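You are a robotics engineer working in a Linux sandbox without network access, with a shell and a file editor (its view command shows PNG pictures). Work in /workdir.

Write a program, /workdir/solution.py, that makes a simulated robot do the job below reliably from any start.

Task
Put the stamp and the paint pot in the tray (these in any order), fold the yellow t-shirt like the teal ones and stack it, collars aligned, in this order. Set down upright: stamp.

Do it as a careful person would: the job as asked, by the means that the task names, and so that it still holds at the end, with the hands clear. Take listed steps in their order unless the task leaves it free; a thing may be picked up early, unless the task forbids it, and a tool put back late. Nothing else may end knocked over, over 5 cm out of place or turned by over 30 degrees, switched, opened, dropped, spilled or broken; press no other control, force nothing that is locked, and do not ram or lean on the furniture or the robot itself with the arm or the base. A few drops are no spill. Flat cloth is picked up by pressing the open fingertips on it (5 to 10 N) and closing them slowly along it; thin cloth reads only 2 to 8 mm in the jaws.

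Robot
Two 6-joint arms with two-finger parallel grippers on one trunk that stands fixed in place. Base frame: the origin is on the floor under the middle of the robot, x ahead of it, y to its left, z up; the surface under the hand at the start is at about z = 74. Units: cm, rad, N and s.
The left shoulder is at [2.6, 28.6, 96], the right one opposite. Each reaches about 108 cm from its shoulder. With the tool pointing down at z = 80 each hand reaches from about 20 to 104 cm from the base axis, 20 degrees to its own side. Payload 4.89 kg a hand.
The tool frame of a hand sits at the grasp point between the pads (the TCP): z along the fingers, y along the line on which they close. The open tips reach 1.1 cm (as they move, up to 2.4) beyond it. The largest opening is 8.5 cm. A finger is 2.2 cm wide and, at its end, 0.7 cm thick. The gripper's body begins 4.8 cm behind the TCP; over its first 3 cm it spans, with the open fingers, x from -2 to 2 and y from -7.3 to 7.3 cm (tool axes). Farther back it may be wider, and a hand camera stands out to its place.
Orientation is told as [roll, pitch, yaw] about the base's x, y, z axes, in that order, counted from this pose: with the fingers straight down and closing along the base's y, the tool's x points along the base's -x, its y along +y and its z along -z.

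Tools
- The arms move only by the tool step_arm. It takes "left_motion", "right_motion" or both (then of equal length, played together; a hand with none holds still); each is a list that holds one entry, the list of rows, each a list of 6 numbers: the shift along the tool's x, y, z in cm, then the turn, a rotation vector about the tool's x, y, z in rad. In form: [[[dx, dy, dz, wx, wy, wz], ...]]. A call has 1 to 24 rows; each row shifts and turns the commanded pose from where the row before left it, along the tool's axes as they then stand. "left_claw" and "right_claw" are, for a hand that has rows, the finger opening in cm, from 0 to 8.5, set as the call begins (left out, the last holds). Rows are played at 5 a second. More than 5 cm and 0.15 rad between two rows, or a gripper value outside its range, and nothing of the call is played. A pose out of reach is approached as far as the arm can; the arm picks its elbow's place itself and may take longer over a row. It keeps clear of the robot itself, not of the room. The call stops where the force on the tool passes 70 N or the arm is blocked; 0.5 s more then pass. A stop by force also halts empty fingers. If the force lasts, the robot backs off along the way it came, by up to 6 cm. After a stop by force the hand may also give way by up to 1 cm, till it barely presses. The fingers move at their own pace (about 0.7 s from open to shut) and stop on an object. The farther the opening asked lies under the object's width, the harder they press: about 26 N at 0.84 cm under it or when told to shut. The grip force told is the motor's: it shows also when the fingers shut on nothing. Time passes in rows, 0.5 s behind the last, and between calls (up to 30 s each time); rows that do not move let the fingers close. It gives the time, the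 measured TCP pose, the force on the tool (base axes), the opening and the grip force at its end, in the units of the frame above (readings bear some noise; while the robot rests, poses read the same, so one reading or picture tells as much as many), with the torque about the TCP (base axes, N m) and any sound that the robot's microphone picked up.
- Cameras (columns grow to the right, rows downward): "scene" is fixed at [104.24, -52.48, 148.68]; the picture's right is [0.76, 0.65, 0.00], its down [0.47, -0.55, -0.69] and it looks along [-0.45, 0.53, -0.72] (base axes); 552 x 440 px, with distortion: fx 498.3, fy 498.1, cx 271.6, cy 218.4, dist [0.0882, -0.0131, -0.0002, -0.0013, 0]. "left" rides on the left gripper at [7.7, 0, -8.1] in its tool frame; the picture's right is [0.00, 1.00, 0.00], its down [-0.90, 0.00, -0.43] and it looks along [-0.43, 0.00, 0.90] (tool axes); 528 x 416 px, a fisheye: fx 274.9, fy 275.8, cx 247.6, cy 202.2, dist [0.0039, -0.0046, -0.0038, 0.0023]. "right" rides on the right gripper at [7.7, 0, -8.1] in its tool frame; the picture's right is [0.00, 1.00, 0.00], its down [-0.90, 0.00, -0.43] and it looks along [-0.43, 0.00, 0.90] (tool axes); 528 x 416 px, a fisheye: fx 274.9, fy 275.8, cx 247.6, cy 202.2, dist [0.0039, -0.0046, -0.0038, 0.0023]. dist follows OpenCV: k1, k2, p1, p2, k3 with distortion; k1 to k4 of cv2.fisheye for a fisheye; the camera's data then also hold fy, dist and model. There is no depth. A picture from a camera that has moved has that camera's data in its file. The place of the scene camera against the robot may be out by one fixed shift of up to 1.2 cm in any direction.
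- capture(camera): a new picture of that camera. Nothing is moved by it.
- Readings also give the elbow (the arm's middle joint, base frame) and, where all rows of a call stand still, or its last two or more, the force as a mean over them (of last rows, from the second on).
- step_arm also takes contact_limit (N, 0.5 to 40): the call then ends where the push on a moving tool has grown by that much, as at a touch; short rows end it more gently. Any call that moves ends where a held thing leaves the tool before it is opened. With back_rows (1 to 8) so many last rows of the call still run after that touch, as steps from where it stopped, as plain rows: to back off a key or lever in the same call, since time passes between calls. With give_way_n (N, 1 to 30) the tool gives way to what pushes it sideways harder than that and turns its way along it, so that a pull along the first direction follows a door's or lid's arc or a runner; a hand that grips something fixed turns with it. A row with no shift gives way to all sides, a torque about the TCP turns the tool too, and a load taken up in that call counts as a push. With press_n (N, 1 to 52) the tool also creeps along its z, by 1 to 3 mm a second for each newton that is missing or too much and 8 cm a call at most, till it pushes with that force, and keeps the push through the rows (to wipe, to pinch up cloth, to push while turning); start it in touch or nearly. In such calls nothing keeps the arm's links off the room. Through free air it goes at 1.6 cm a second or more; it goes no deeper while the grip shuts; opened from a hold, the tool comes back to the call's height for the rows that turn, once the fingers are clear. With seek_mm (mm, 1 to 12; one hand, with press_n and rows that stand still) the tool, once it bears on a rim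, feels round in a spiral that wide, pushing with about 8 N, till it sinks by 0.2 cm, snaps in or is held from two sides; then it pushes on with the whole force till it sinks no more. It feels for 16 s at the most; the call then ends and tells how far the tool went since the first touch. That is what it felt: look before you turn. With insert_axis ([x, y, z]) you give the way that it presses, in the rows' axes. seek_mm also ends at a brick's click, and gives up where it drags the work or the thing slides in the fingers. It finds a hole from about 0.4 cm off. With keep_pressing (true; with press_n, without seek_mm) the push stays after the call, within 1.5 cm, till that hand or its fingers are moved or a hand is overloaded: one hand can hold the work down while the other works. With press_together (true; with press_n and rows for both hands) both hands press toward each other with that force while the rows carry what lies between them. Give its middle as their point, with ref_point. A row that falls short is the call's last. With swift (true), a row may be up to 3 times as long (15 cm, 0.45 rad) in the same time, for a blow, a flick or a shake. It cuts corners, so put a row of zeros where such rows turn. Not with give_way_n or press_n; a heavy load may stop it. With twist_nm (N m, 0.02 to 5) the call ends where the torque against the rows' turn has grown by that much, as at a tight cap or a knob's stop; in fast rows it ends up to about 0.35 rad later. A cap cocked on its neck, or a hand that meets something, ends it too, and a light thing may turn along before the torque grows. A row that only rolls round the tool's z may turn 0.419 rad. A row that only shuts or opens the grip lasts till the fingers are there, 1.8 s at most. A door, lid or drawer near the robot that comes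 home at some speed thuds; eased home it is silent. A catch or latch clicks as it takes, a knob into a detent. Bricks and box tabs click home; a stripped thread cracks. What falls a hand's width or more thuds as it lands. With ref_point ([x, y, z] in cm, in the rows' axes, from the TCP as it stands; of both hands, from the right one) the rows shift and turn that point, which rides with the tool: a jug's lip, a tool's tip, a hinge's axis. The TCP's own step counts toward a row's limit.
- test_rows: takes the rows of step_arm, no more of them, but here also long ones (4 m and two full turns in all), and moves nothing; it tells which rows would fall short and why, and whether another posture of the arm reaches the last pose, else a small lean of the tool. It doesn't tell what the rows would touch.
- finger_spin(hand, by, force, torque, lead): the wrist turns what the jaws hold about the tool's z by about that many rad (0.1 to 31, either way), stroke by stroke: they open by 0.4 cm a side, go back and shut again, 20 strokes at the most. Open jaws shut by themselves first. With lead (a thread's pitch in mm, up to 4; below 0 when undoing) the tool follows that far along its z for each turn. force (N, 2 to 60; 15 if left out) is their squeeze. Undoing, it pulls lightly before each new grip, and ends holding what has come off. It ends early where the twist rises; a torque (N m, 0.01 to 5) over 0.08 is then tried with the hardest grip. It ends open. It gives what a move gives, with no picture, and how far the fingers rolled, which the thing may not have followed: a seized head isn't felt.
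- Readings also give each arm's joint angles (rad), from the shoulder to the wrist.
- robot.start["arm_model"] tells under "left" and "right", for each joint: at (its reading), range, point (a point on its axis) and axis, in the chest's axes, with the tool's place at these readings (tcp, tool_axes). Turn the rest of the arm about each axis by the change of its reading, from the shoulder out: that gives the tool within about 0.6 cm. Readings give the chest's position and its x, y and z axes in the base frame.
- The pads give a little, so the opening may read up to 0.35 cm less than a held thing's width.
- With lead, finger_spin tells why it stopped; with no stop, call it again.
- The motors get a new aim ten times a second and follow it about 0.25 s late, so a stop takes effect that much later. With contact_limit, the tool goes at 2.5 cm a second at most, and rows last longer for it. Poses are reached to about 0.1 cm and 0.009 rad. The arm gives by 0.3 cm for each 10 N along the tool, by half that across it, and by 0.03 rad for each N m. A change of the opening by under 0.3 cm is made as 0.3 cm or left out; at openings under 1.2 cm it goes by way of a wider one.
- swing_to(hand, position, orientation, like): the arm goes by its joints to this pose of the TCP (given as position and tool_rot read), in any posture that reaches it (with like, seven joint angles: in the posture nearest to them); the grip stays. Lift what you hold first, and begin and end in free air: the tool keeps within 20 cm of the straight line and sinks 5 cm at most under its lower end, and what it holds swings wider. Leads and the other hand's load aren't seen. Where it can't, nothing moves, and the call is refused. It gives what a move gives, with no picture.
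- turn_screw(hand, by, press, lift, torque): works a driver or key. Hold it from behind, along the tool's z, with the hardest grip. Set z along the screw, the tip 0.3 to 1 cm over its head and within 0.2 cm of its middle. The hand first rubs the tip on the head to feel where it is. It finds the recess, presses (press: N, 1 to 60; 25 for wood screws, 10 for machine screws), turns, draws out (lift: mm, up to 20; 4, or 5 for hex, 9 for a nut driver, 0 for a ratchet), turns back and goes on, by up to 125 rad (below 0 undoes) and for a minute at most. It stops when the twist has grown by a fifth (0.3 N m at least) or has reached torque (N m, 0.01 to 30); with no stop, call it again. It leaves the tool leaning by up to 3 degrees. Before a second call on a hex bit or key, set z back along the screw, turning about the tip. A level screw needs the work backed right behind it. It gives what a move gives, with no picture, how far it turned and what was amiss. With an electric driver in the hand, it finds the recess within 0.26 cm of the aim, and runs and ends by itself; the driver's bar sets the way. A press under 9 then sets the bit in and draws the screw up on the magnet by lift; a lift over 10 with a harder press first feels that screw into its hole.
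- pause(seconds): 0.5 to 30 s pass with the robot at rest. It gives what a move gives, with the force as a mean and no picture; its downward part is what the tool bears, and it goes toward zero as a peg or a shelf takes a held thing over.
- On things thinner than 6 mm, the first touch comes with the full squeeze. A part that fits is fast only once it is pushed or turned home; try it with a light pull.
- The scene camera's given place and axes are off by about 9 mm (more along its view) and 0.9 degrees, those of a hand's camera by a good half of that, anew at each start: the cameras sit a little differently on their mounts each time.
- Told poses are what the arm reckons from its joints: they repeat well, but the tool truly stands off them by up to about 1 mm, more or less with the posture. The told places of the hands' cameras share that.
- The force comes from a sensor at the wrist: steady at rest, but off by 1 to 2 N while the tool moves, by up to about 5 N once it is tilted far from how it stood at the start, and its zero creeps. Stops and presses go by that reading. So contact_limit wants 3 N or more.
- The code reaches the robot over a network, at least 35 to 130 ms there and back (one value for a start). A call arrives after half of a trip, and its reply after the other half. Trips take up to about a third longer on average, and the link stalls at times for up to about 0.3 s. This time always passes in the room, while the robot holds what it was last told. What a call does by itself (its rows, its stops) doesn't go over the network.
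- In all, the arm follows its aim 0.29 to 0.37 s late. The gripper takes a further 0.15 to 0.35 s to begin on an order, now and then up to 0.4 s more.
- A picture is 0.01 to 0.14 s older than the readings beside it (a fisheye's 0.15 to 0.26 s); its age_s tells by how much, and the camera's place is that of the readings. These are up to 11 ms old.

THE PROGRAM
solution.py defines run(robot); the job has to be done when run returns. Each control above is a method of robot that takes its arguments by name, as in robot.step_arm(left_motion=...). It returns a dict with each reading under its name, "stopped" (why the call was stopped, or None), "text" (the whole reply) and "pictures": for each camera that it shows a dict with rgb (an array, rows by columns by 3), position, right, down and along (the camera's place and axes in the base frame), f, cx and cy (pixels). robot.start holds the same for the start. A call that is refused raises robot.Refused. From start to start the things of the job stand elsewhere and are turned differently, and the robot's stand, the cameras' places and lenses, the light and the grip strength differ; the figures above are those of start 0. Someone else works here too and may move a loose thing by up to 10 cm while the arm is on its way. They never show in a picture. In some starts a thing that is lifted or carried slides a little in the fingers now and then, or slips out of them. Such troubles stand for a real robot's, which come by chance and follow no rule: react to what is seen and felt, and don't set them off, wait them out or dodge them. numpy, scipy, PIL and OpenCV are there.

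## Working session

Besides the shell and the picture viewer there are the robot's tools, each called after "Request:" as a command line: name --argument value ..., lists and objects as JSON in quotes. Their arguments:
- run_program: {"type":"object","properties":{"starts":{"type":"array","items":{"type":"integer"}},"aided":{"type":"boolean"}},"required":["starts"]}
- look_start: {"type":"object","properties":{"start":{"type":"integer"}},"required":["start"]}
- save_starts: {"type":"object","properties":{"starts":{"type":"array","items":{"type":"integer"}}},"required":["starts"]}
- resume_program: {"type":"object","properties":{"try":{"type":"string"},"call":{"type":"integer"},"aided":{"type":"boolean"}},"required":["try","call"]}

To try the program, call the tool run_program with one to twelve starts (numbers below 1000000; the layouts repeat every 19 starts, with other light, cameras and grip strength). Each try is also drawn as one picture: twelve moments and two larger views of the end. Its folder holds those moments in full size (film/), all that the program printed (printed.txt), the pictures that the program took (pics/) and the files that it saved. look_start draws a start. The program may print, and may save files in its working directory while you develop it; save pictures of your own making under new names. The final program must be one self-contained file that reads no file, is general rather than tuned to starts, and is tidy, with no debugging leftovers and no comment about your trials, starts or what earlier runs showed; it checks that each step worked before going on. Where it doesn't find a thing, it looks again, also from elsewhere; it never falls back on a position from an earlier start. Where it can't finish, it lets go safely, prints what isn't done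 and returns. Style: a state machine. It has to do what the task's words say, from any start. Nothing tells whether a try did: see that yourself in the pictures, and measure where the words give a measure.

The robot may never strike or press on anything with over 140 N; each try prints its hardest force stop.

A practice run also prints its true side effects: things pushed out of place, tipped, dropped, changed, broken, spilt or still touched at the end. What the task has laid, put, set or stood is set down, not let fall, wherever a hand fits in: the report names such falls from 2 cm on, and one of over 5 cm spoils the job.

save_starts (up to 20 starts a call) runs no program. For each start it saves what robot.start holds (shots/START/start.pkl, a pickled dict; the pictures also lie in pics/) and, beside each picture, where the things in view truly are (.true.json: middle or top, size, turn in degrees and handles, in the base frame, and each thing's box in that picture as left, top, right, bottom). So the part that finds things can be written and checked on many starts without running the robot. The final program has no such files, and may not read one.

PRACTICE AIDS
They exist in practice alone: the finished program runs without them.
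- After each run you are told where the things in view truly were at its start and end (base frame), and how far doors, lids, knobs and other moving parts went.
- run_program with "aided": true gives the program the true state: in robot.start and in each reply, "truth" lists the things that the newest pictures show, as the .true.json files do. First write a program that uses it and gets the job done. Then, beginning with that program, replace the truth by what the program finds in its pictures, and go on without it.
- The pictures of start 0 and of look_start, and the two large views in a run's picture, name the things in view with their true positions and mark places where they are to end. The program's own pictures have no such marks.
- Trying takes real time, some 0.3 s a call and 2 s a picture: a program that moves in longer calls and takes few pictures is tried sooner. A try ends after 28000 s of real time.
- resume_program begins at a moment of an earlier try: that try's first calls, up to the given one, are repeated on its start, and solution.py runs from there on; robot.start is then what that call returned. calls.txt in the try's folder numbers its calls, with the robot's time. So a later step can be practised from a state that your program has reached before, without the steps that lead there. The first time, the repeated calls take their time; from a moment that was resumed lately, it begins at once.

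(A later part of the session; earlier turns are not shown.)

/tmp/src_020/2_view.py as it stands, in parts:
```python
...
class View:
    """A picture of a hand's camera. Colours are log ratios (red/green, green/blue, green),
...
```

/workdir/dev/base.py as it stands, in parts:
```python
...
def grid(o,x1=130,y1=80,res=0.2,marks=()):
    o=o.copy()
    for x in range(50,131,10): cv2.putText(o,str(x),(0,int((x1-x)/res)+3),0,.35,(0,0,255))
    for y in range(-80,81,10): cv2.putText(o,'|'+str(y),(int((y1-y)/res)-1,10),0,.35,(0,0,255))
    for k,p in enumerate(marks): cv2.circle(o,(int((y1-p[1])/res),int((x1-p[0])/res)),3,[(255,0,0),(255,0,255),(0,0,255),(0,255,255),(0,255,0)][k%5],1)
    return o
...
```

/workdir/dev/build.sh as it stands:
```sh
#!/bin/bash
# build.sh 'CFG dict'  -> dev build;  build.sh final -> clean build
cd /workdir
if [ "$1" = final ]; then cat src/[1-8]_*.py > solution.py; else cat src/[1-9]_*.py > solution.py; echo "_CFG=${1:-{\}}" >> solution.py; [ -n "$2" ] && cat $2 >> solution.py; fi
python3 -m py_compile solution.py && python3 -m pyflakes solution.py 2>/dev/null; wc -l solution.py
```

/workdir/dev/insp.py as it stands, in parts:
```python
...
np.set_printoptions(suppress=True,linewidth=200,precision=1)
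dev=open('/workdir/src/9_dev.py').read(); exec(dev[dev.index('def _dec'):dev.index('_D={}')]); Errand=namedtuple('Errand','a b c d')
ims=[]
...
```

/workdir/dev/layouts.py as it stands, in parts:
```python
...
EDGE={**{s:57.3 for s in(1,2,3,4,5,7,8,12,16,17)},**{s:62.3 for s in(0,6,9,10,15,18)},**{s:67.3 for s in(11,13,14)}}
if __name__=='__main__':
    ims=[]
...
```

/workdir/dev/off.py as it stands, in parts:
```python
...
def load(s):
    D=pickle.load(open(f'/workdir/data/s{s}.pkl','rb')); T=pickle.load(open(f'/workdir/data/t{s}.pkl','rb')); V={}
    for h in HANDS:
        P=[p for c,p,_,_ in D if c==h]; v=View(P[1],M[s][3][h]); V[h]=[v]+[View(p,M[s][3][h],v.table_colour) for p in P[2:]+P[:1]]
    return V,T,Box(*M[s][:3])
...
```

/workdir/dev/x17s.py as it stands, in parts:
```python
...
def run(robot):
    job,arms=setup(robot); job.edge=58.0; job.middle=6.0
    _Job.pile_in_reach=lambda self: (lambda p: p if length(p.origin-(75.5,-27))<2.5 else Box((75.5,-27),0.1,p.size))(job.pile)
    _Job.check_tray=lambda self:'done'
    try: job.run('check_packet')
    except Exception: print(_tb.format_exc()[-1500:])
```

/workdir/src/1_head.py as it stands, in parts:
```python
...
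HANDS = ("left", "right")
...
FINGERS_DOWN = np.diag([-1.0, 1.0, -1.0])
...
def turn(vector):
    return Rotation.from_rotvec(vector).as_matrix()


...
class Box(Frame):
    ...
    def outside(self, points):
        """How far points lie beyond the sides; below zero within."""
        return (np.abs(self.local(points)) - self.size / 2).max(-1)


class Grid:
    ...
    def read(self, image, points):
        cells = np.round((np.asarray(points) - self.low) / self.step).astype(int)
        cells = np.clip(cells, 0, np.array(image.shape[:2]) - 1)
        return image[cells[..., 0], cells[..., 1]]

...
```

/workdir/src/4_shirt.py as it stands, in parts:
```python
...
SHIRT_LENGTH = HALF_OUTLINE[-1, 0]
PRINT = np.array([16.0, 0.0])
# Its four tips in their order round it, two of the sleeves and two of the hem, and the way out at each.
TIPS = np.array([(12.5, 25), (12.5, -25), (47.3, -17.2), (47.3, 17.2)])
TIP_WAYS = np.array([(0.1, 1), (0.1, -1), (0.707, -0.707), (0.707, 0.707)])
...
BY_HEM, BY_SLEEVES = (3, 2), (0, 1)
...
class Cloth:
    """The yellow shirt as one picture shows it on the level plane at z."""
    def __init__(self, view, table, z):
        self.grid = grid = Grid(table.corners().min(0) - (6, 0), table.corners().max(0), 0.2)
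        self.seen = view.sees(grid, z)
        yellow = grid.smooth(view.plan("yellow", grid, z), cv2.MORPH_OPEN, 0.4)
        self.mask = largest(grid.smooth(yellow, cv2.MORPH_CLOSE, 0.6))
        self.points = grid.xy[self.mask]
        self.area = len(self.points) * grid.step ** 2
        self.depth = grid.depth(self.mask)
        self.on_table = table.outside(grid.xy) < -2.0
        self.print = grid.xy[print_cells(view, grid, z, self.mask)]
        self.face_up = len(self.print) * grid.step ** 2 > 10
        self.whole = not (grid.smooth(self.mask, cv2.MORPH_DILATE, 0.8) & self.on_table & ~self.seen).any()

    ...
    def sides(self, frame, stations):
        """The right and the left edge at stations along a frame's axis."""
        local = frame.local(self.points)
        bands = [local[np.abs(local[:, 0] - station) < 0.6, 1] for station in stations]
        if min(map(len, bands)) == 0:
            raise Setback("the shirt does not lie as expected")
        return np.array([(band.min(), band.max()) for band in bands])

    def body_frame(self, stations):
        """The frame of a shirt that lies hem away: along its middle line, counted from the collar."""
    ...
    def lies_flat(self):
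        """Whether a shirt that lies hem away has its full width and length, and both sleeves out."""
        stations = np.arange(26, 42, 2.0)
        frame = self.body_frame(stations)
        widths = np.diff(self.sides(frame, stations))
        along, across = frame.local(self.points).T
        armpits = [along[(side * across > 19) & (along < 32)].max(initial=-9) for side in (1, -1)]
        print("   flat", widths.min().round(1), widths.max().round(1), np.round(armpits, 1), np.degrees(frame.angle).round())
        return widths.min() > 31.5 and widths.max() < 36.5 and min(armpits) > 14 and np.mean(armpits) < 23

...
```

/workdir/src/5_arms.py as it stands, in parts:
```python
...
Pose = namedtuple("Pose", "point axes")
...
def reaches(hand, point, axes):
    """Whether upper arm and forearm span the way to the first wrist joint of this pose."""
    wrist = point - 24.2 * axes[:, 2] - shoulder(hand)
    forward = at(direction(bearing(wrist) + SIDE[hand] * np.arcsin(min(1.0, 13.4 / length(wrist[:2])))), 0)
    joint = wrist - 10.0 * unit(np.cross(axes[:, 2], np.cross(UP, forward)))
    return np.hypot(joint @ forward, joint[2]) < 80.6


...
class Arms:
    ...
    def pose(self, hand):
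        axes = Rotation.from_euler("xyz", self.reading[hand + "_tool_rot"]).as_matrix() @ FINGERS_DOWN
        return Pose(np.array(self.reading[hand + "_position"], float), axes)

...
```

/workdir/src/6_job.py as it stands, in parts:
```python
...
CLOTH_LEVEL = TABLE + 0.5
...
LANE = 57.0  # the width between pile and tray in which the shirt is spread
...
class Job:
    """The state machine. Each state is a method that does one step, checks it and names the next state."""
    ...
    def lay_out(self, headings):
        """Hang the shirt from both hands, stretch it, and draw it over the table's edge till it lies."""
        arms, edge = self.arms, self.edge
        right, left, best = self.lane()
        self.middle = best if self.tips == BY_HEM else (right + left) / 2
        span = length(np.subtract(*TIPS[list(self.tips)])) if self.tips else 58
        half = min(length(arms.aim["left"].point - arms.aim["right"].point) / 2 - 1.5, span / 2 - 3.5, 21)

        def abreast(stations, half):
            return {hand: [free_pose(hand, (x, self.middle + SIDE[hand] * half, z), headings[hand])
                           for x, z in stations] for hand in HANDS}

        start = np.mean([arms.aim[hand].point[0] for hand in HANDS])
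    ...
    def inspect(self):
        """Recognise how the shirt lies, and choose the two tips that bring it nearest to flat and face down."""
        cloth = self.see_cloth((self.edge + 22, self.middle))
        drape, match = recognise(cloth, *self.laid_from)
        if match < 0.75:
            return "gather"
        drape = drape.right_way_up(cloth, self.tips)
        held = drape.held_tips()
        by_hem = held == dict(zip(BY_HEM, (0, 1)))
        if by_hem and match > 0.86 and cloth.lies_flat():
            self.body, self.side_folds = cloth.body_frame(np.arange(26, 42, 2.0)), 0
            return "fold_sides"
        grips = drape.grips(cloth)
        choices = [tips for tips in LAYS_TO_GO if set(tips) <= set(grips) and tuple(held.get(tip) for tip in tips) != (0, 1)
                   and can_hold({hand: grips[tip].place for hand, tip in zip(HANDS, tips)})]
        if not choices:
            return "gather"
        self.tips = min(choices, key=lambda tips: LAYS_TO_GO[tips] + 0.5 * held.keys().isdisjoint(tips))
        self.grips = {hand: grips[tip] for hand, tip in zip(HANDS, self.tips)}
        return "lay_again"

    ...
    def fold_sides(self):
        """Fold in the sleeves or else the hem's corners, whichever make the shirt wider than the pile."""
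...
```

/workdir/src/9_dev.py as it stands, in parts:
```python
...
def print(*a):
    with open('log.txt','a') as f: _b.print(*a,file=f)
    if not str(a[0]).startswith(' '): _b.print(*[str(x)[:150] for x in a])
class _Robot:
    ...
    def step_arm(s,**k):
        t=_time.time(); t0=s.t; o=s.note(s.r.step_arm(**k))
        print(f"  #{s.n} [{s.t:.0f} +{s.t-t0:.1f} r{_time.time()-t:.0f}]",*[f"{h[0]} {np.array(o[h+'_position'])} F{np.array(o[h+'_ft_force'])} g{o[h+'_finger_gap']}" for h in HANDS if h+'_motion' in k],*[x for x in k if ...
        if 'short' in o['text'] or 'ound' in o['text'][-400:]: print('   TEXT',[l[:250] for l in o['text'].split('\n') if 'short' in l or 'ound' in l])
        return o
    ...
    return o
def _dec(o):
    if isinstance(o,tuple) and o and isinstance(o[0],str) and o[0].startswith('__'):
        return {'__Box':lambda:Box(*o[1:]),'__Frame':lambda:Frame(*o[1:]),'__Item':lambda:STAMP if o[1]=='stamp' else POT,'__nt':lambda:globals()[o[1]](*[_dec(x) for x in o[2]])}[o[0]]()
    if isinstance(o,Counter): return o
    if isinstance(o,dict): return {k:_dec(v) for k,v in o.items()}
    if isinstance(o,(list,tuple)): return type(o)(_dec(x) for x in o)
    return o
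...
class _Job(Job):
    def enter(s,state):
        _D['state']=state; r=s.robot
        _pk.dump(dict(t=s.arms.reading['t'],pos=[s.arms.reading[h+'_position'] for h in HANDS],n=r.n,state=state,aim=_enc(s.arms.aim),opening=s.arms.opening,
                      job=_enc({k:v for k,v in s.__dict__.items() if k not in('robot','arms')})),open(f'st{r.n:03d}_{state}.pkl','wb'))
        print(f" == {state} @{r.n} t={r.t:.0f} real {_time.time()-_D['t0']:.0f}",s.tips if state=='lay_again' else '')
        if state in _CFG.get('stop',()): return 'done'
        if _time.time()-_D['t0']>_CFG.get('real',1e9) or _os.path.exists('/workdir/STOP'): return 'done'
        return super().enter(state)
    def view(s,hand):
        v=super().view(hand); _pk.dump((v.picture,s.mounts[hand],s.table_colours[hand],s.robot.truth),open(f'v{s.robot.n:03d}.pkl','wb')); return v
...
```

View /workdir/viz/a.png

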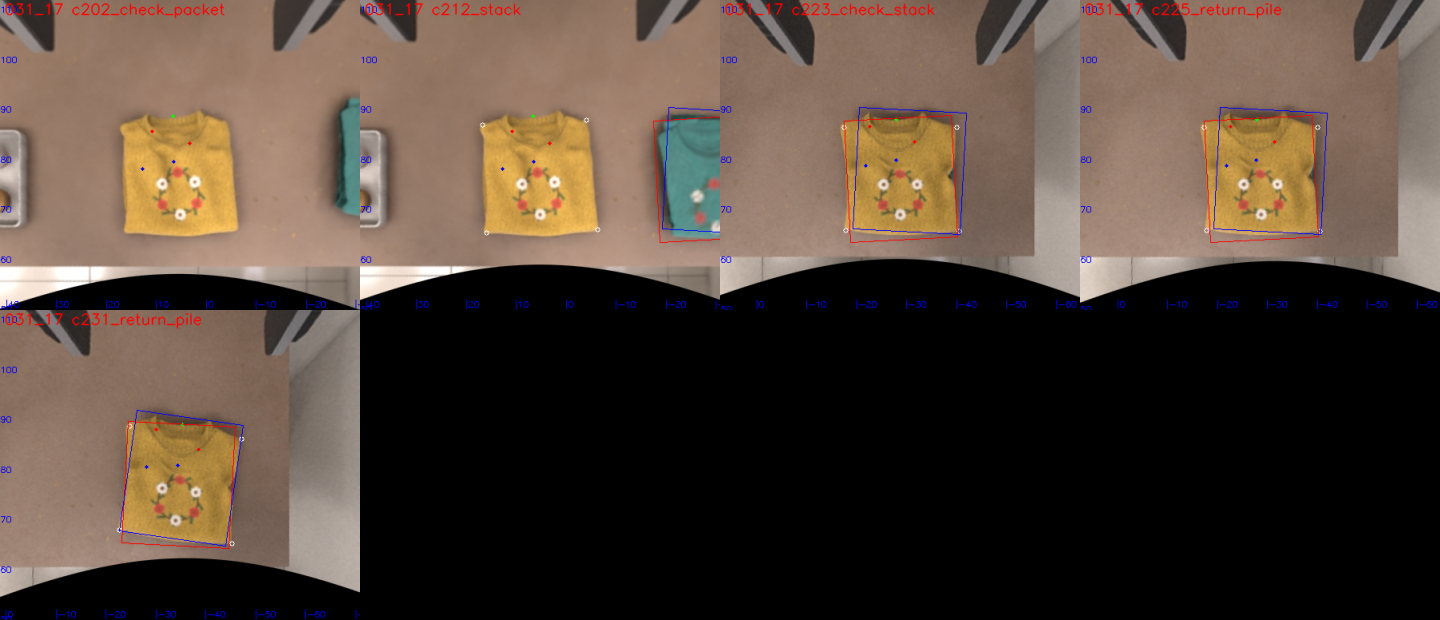

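View /workdir/runs/031_start17/film.png

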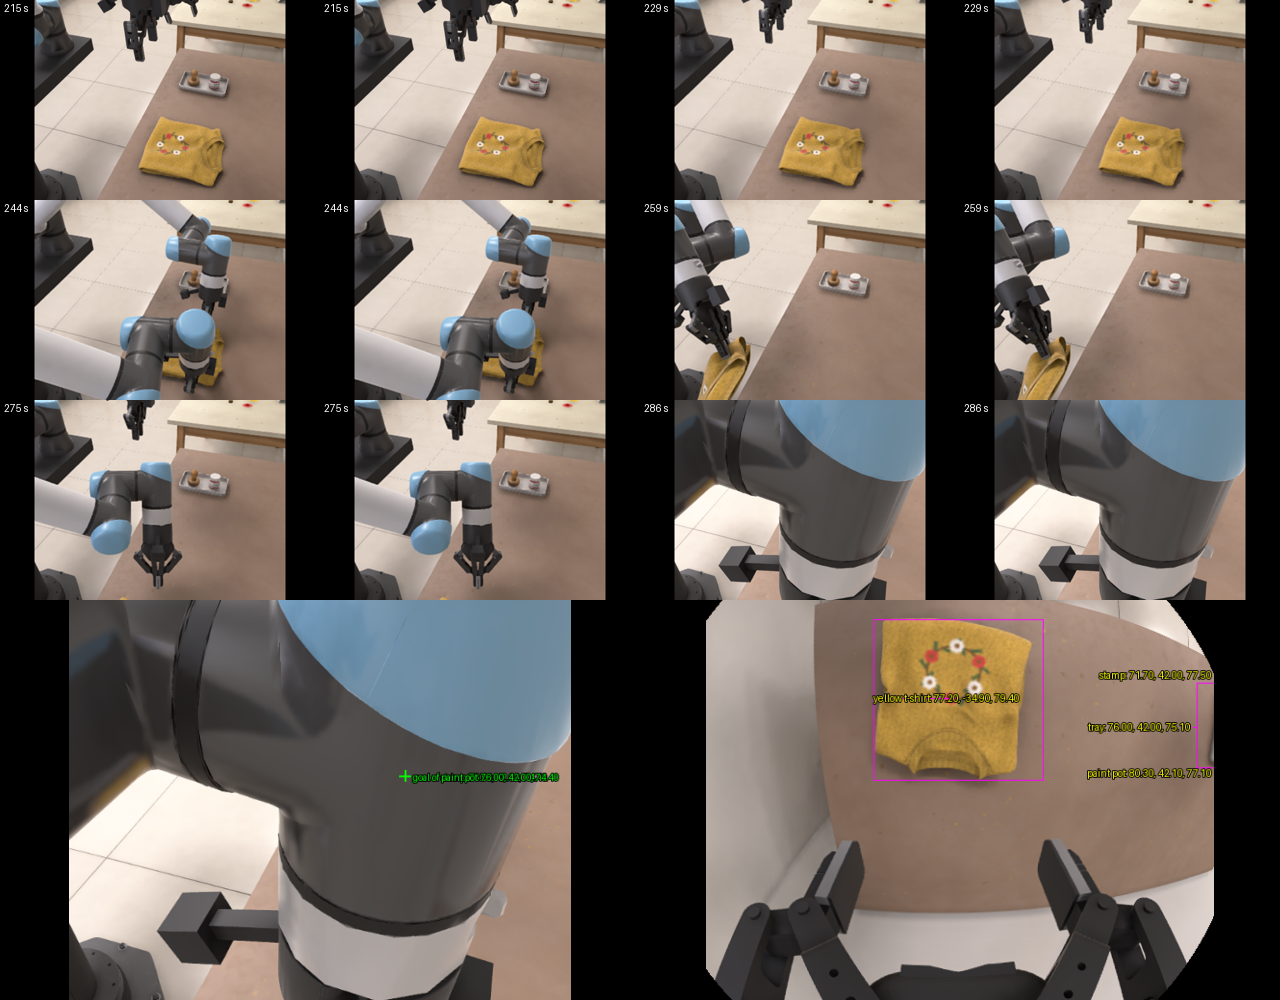

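```bash
cd /workdir && python3 dev/insp.py runs/020_start{9,11} 2>&1 | cut -c1-150
```

```text
t9 60 [ 47.3 -13.8   7.6  19.8] 0.93 pr 9.6 [(3.0, 2, 1), (4.0, 2, 0), (5.0, 1, 0)]
t9 70 [ 10.1 -22.4   0.    5.7] 0.9 pr 0.0 [(5.5, 2, 3)]
t9 95 [ 47.3 -13.8  16.   22.5] 0.94 pr 11.2 [(3.0, 2, 1), (4.0, 2, 0), (5.0, 1, 0)]
t9 105 [ 12.5 -25.   12.5  25. ] 0.96 pr 0.0 [(3.0, 1, 2), (3.0, 3, 0), (4.0, 1, 3)]
t9 115 [ 47.3 -17.2  10.1  22.4] 0.96 pr 3.0 [(3.0, 2, 1), (4.0, 2, 0), (5.0, 1, 0)]
t9 140 [ 47.3 -17.2  12.5  25. ] 0.94 pr 6.2 [(3.0, 2, 1)]
t9 183 [ 36.5  17.1   7.6 -19.8] 0.8 pr 0.0 [(0.5, 3, 2), (1.0, 0, 1), (2.0, 3, 1)]
t9 193 [ 12.5 -25.   10.1  22.4] 0.96 pr 0.6 [(3.0, 1, 2), (3.0, 3, 0), (4.0, 1, 3)]
t9 203 [ 47.3 -13.8  10.1 -22.4] 0.95 pr 0.0 [(1.0, 0, 1), (2.0, 3, 1), (3.0, 2, 1)]
t9 213 [43.7 17.2  7.6 19.8] 0.83 pr 5.5 [(3.5, 2, 1), (4.0, 2, 0), (5.0, 1, 0)]
11 69 [ 47.3 -13.8   3.9  14.3] 0.91 pr 9.3 [(5.5, 1, 0)]
11 79 [ 47.3  10.3  43.7 -17.2] 0.78 pr 0.0 []
   flat 22.0 31.0 [-9. -9.] 1.0
11 104 [ 43.7  17.2  10.1 -22.4] 0.91 pr 0.0 [(1.0, 0, 1)]
11 114 [ 12.5  25.    7.6 -19.8] 0.96 pr 4.7 [(0.5, 3, 2), (2.0, 3, 1), (3.0, 2, 1)]
11 124 [ 40.1 -17.1  10.1 -22.4] 0.89 pr 0.0 [(2.0, 3, 1), (3.0, 2, 1)]
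11 134 [ 47.3  17.2  47.3 -17.2] 0.94 pr 0.0 [(0.0, 3, 2), (1.5, 0, 1), (2.0, 0, 2)]
   flat 33.2 33.3 [16.7 22.1] -6.0
```

View /workdir/viz/a.png

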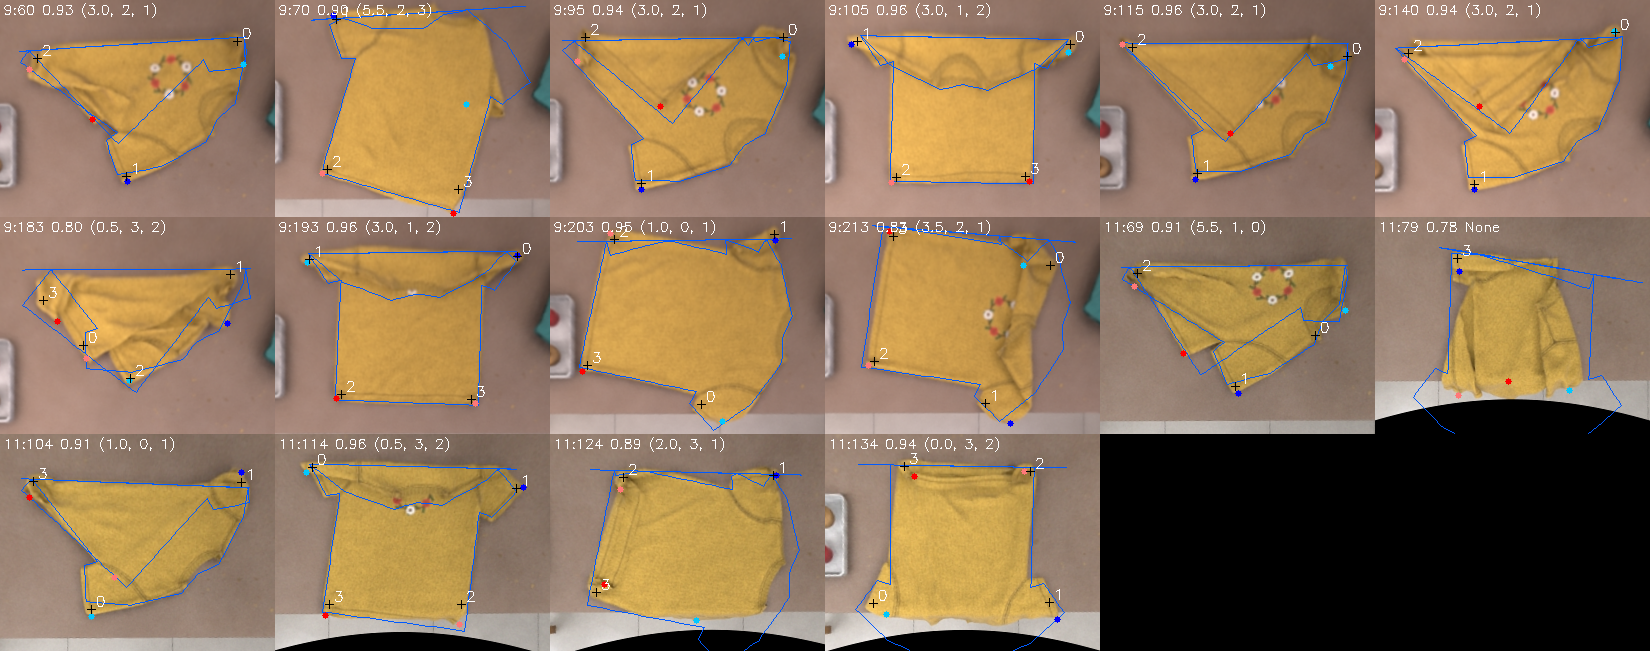

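```bash
cd /workdir && python3 - <<'E'
p='src/4_shirt.py'; s=open(p).read()
s=s.replace('''        stations = np.arange(26, 42, 2.0)
        frame = self.body_frame(stations)
        widths = np.diff(self.sides(frame, stations))
''','''        frame = self.body_frame(WAIST)
        widths = np.diff(self.sides(frame, WAIST))
''')
s=s.replace('''PRINT = np.array([16.0, 0.0])
''','''PRINT = np.array([16.0, 0.0])
WAIST = np.arange(29, 43, 2.0)  # stations at which only the body's sides show
''')
s=s.replace("min(armpits) > 14 and np.mean(armpits) < 23","min(armpits) > 14 and np.mean(armpits) < 22.5")
s=s.replace("self.on_table = table.outside(grid.xy) < -2.0","self.on_table = table.outside(grid.xy) < -1.6")
open(p,'w').write(s)
p='src/6_job.py'; s=open(p).read()
s=s.replace("cloth.body_frame(np.arange(26, 42, 2.0)), 0","cloth.body_frame(WAIST), 0")
s=s.replace("if match < 0.75:","if match < 0.82:")
s=s.replace("self.middle = best if self.tips == BY_HEM else (right + left) / 2","""spare = max(0.0, (left - right - LANE) / 2)
        self.middle = best if self.tips == BY_HEM else (right + left) / 2 - np.clip((right + left) / 2, -spare, spare)""")
open(p,'w').write(s)
E
ls runs/020_start*/c*fold* runs/020_start*/c*stack* runs/020_start*/c*packet* 2>/dev/null; ls runs/020_start17/ | tr '\n' ' '
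```

```text
runs/020_start11/c136_fold_sides.png
runs/020_start11/c150_fold_sides.png
runs/020_start11/c164_fold_half.png
runs/020_start11/c172_fold_half.png
runs/020_start11/c183_stack.png
runs/020_start11/c200_check_stack.png
runs/020_start11/c208_check_stack.png
runs/020_start11/c216_check_stack.png
runs/020_start11/c224_check_stack.png
c037_gather.png c043_gather.png c050_gather.png c060_inspect.png c077_gather.png c079_gather.png c081_gather.png c083_gather.png c085_gather.png c087_gather.png c089_gather.png c091_gather.png c093_gather.png c095_gather.png c097_gather.png c099_gather.png c101_gather.png c103_gather.png c105_gather.png c107_gather.png c109_gather.png c111_gather.png c113_gather.png c115_gather.png c117_gather.png c119_gather.png c121_gather.png c123_gather.png c125_gather.png c127_gather.png c129_gather.png c131_gather.png calls.txt film film.png log.txt pics printed.txt solution.py st000_survey.pkl st011_check_tray.pkl st013_put_away.pkl st021_check_tray.pkl st024_put_away.pkl st032_check_tray.pkl st035_gather.pkl st035_make_room.pkl st058_inspect.pkl st060_lay_again.pkl st075_gather.pkl st075_make_room.pkl st083_gather.pkl st083_make_room.pkl st091_gather.pkl st091_make_room.pkl st099_gather.pkl st099_make_room.pkl st107_gather.pkl st107_make_room.pkl st115_gather.pkl st115_make_room.pkl st123_gather.pkl st123_make_room.pkl st131_make_room.pkl v002.pkl v003.pkl v005.pkl v006.pkl v008.pkl v009.pkl v011.pkl v013.pkl v015.pkl v024.pkl v026.pkl v035.pkl v037.pkl v043.pkl v050.pkl v060.pkl v077.pkl v079.pkl v081.pkl v083.pkl v085.pkl v087.pkl v089.pkl v091.pkl v093.pkl v095.pkl v097.pkl v099.pkl v101.pkl v103.pkl v105.pkl v107.pkl v109.pkl v111.pkl v113.pkl v115.pkl v117.pkl v119.pkl v121.pkl v123.pkl v125.pkl v127.pkl v129.pkl v131.pkl 
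```

```bash
cd /workdir && cat > dev/dry.py <<'E'
"""dry.py state.pkl state view.pkl : run one state on a mock robot with one saved view"""
import sys,glob,pickle
exec(''.join(open(f).read() for f in sorted(glob.glob('/workdir/src/[1-6]_*.py'))))
np.set_printoptions(suppress=True,linewidth=200,precision=1)
dev=open('/workdir/src/9_dev.py').read(); exec(dev[dev.index('def _dec'):dev.index('_D={}')])
class Fake:
    class Refused(Exception): pass
    def __init__(s,aim):
        s.p=dict(aim); s.g=dict(left=8.5,right=8.5); s.start=s.read()
    def read(s):
        o=dict(stopped=None)
        for h in HANDS: o[h+'_position']=s.p[h].point; o[h+'_tool_rot']=Rotation.from_matrix(s.p[h].axes@FINGERS_DOWN.T).as_euler('xyz'); o[h+'_finger_gap']=s.g[h]
        return o
    def step_arm(s,**k):
        for h in HANDS:
            if h+'_motion' in k:
                for r in k[h+'_motion'][0]:
                    s.p[h]=Pose(s.p[h].point+s.p[h].axes@r[:3],s.p[h].axes@turn(r[3:]))
                    if not reaches(h,*s.p[h]): print('    unreachable row',h,s.p[h].point)
                s.g[h]=max(k[h+'_claw'],0.4)
        if 'v' in sys.argv: print('  ',*[f"{h[0]} {s.p[h].point} g{s.g[h]}" for h in HANDS if h+'_motion' in k])
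        return s.read()
def dry(st,state,v,**over):
    d=pickle.load(open(st,'rb')); job=Job(Fake(_dec(d['aim']))); job.__dict__.update(_dec(d['job'])); job.__dict__.update(over)
    p,m,c,_=pickle.load(open(v,'rb')); job.view=lambda h:View(p,m,c)
    if job.body is None: job.body=Cloth(job.view(0),job.table,CLOTH_LEVEL).body_frame(WAIST)
    try: print(state,'->',job.enter(state))
    except Setback as e: print(state,'setback',e)
    return job
if __name__=='__main__':
    R='/workdir/runs/020_start11/'; S=sorted(glob.glob(R+'st*fold_sides.pkl'))[0]
    for st,v in (('fold_sides',136),('fold_sides',150),('fold_sides',164),('fold_half',164),('check_packet',183),('gather',134)): dry(S,st,R+f'v{v}.pkl')
    for st,v in ((67,69),(112,114),(132,134)):
        j=dry(R+f'st{st:03d}_inspect.pkl','inspect',R+f'v{v:03d}.pkl')
        if j.grips: print(j.tips, j.enter('lay_again'), j.laid_from)
E
python3 dev/dry.py 2>&1 | tail -40
```

```text
fold_sides -> fold_sides
    unreachable row left [101.4   0.5  78.1]
    unreachable row right [100.4  -8.6  78.1]
fold_sides -> fold_sides
fold_sides -> fold_half
fold_half -> check_packet
   packet [90.2 -1.5] [24.9 23.3] -13 fill 0.95 stray 1.1 excess [0.6 2.1] print [-2.1 -1.3]
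check_packet -> fetch_pile
gather -> inspect
inspect -> lay_again
    unreachable row left [ 76.7 -15.8  80.9]
(1, 0) inspect [array([102.4,  20.5]), array([102.4, -29.7])]
inspect -> lay_again
    unreachable row left [101.8  15.2  77.9]
(3, 2) inspect [array([100.8,  14.2]), array([100.8, -20.4])]
   flat 33.2 33.2 [16.4 22.2] -6.0
inspect -> fold_sides
Traceback (most recent call last):
  File "/workdir/dev/dry.py", line 35, in <module>
    if j.grips: print(j.tips, j.enter('lay_again'), j.laid_from)
                              ~~~~~~~^^^^^^^^^^^^^
  File "<string>", line 838, in enter
  File "<string>", line 1284, in lay_again
TypeError: tuple indices must be integers or slices, not str
```

```bash
cd /workdir && rm -f STOP; dev/build.sh "{'real':4500}"
```

```text
1584 solution.py
```

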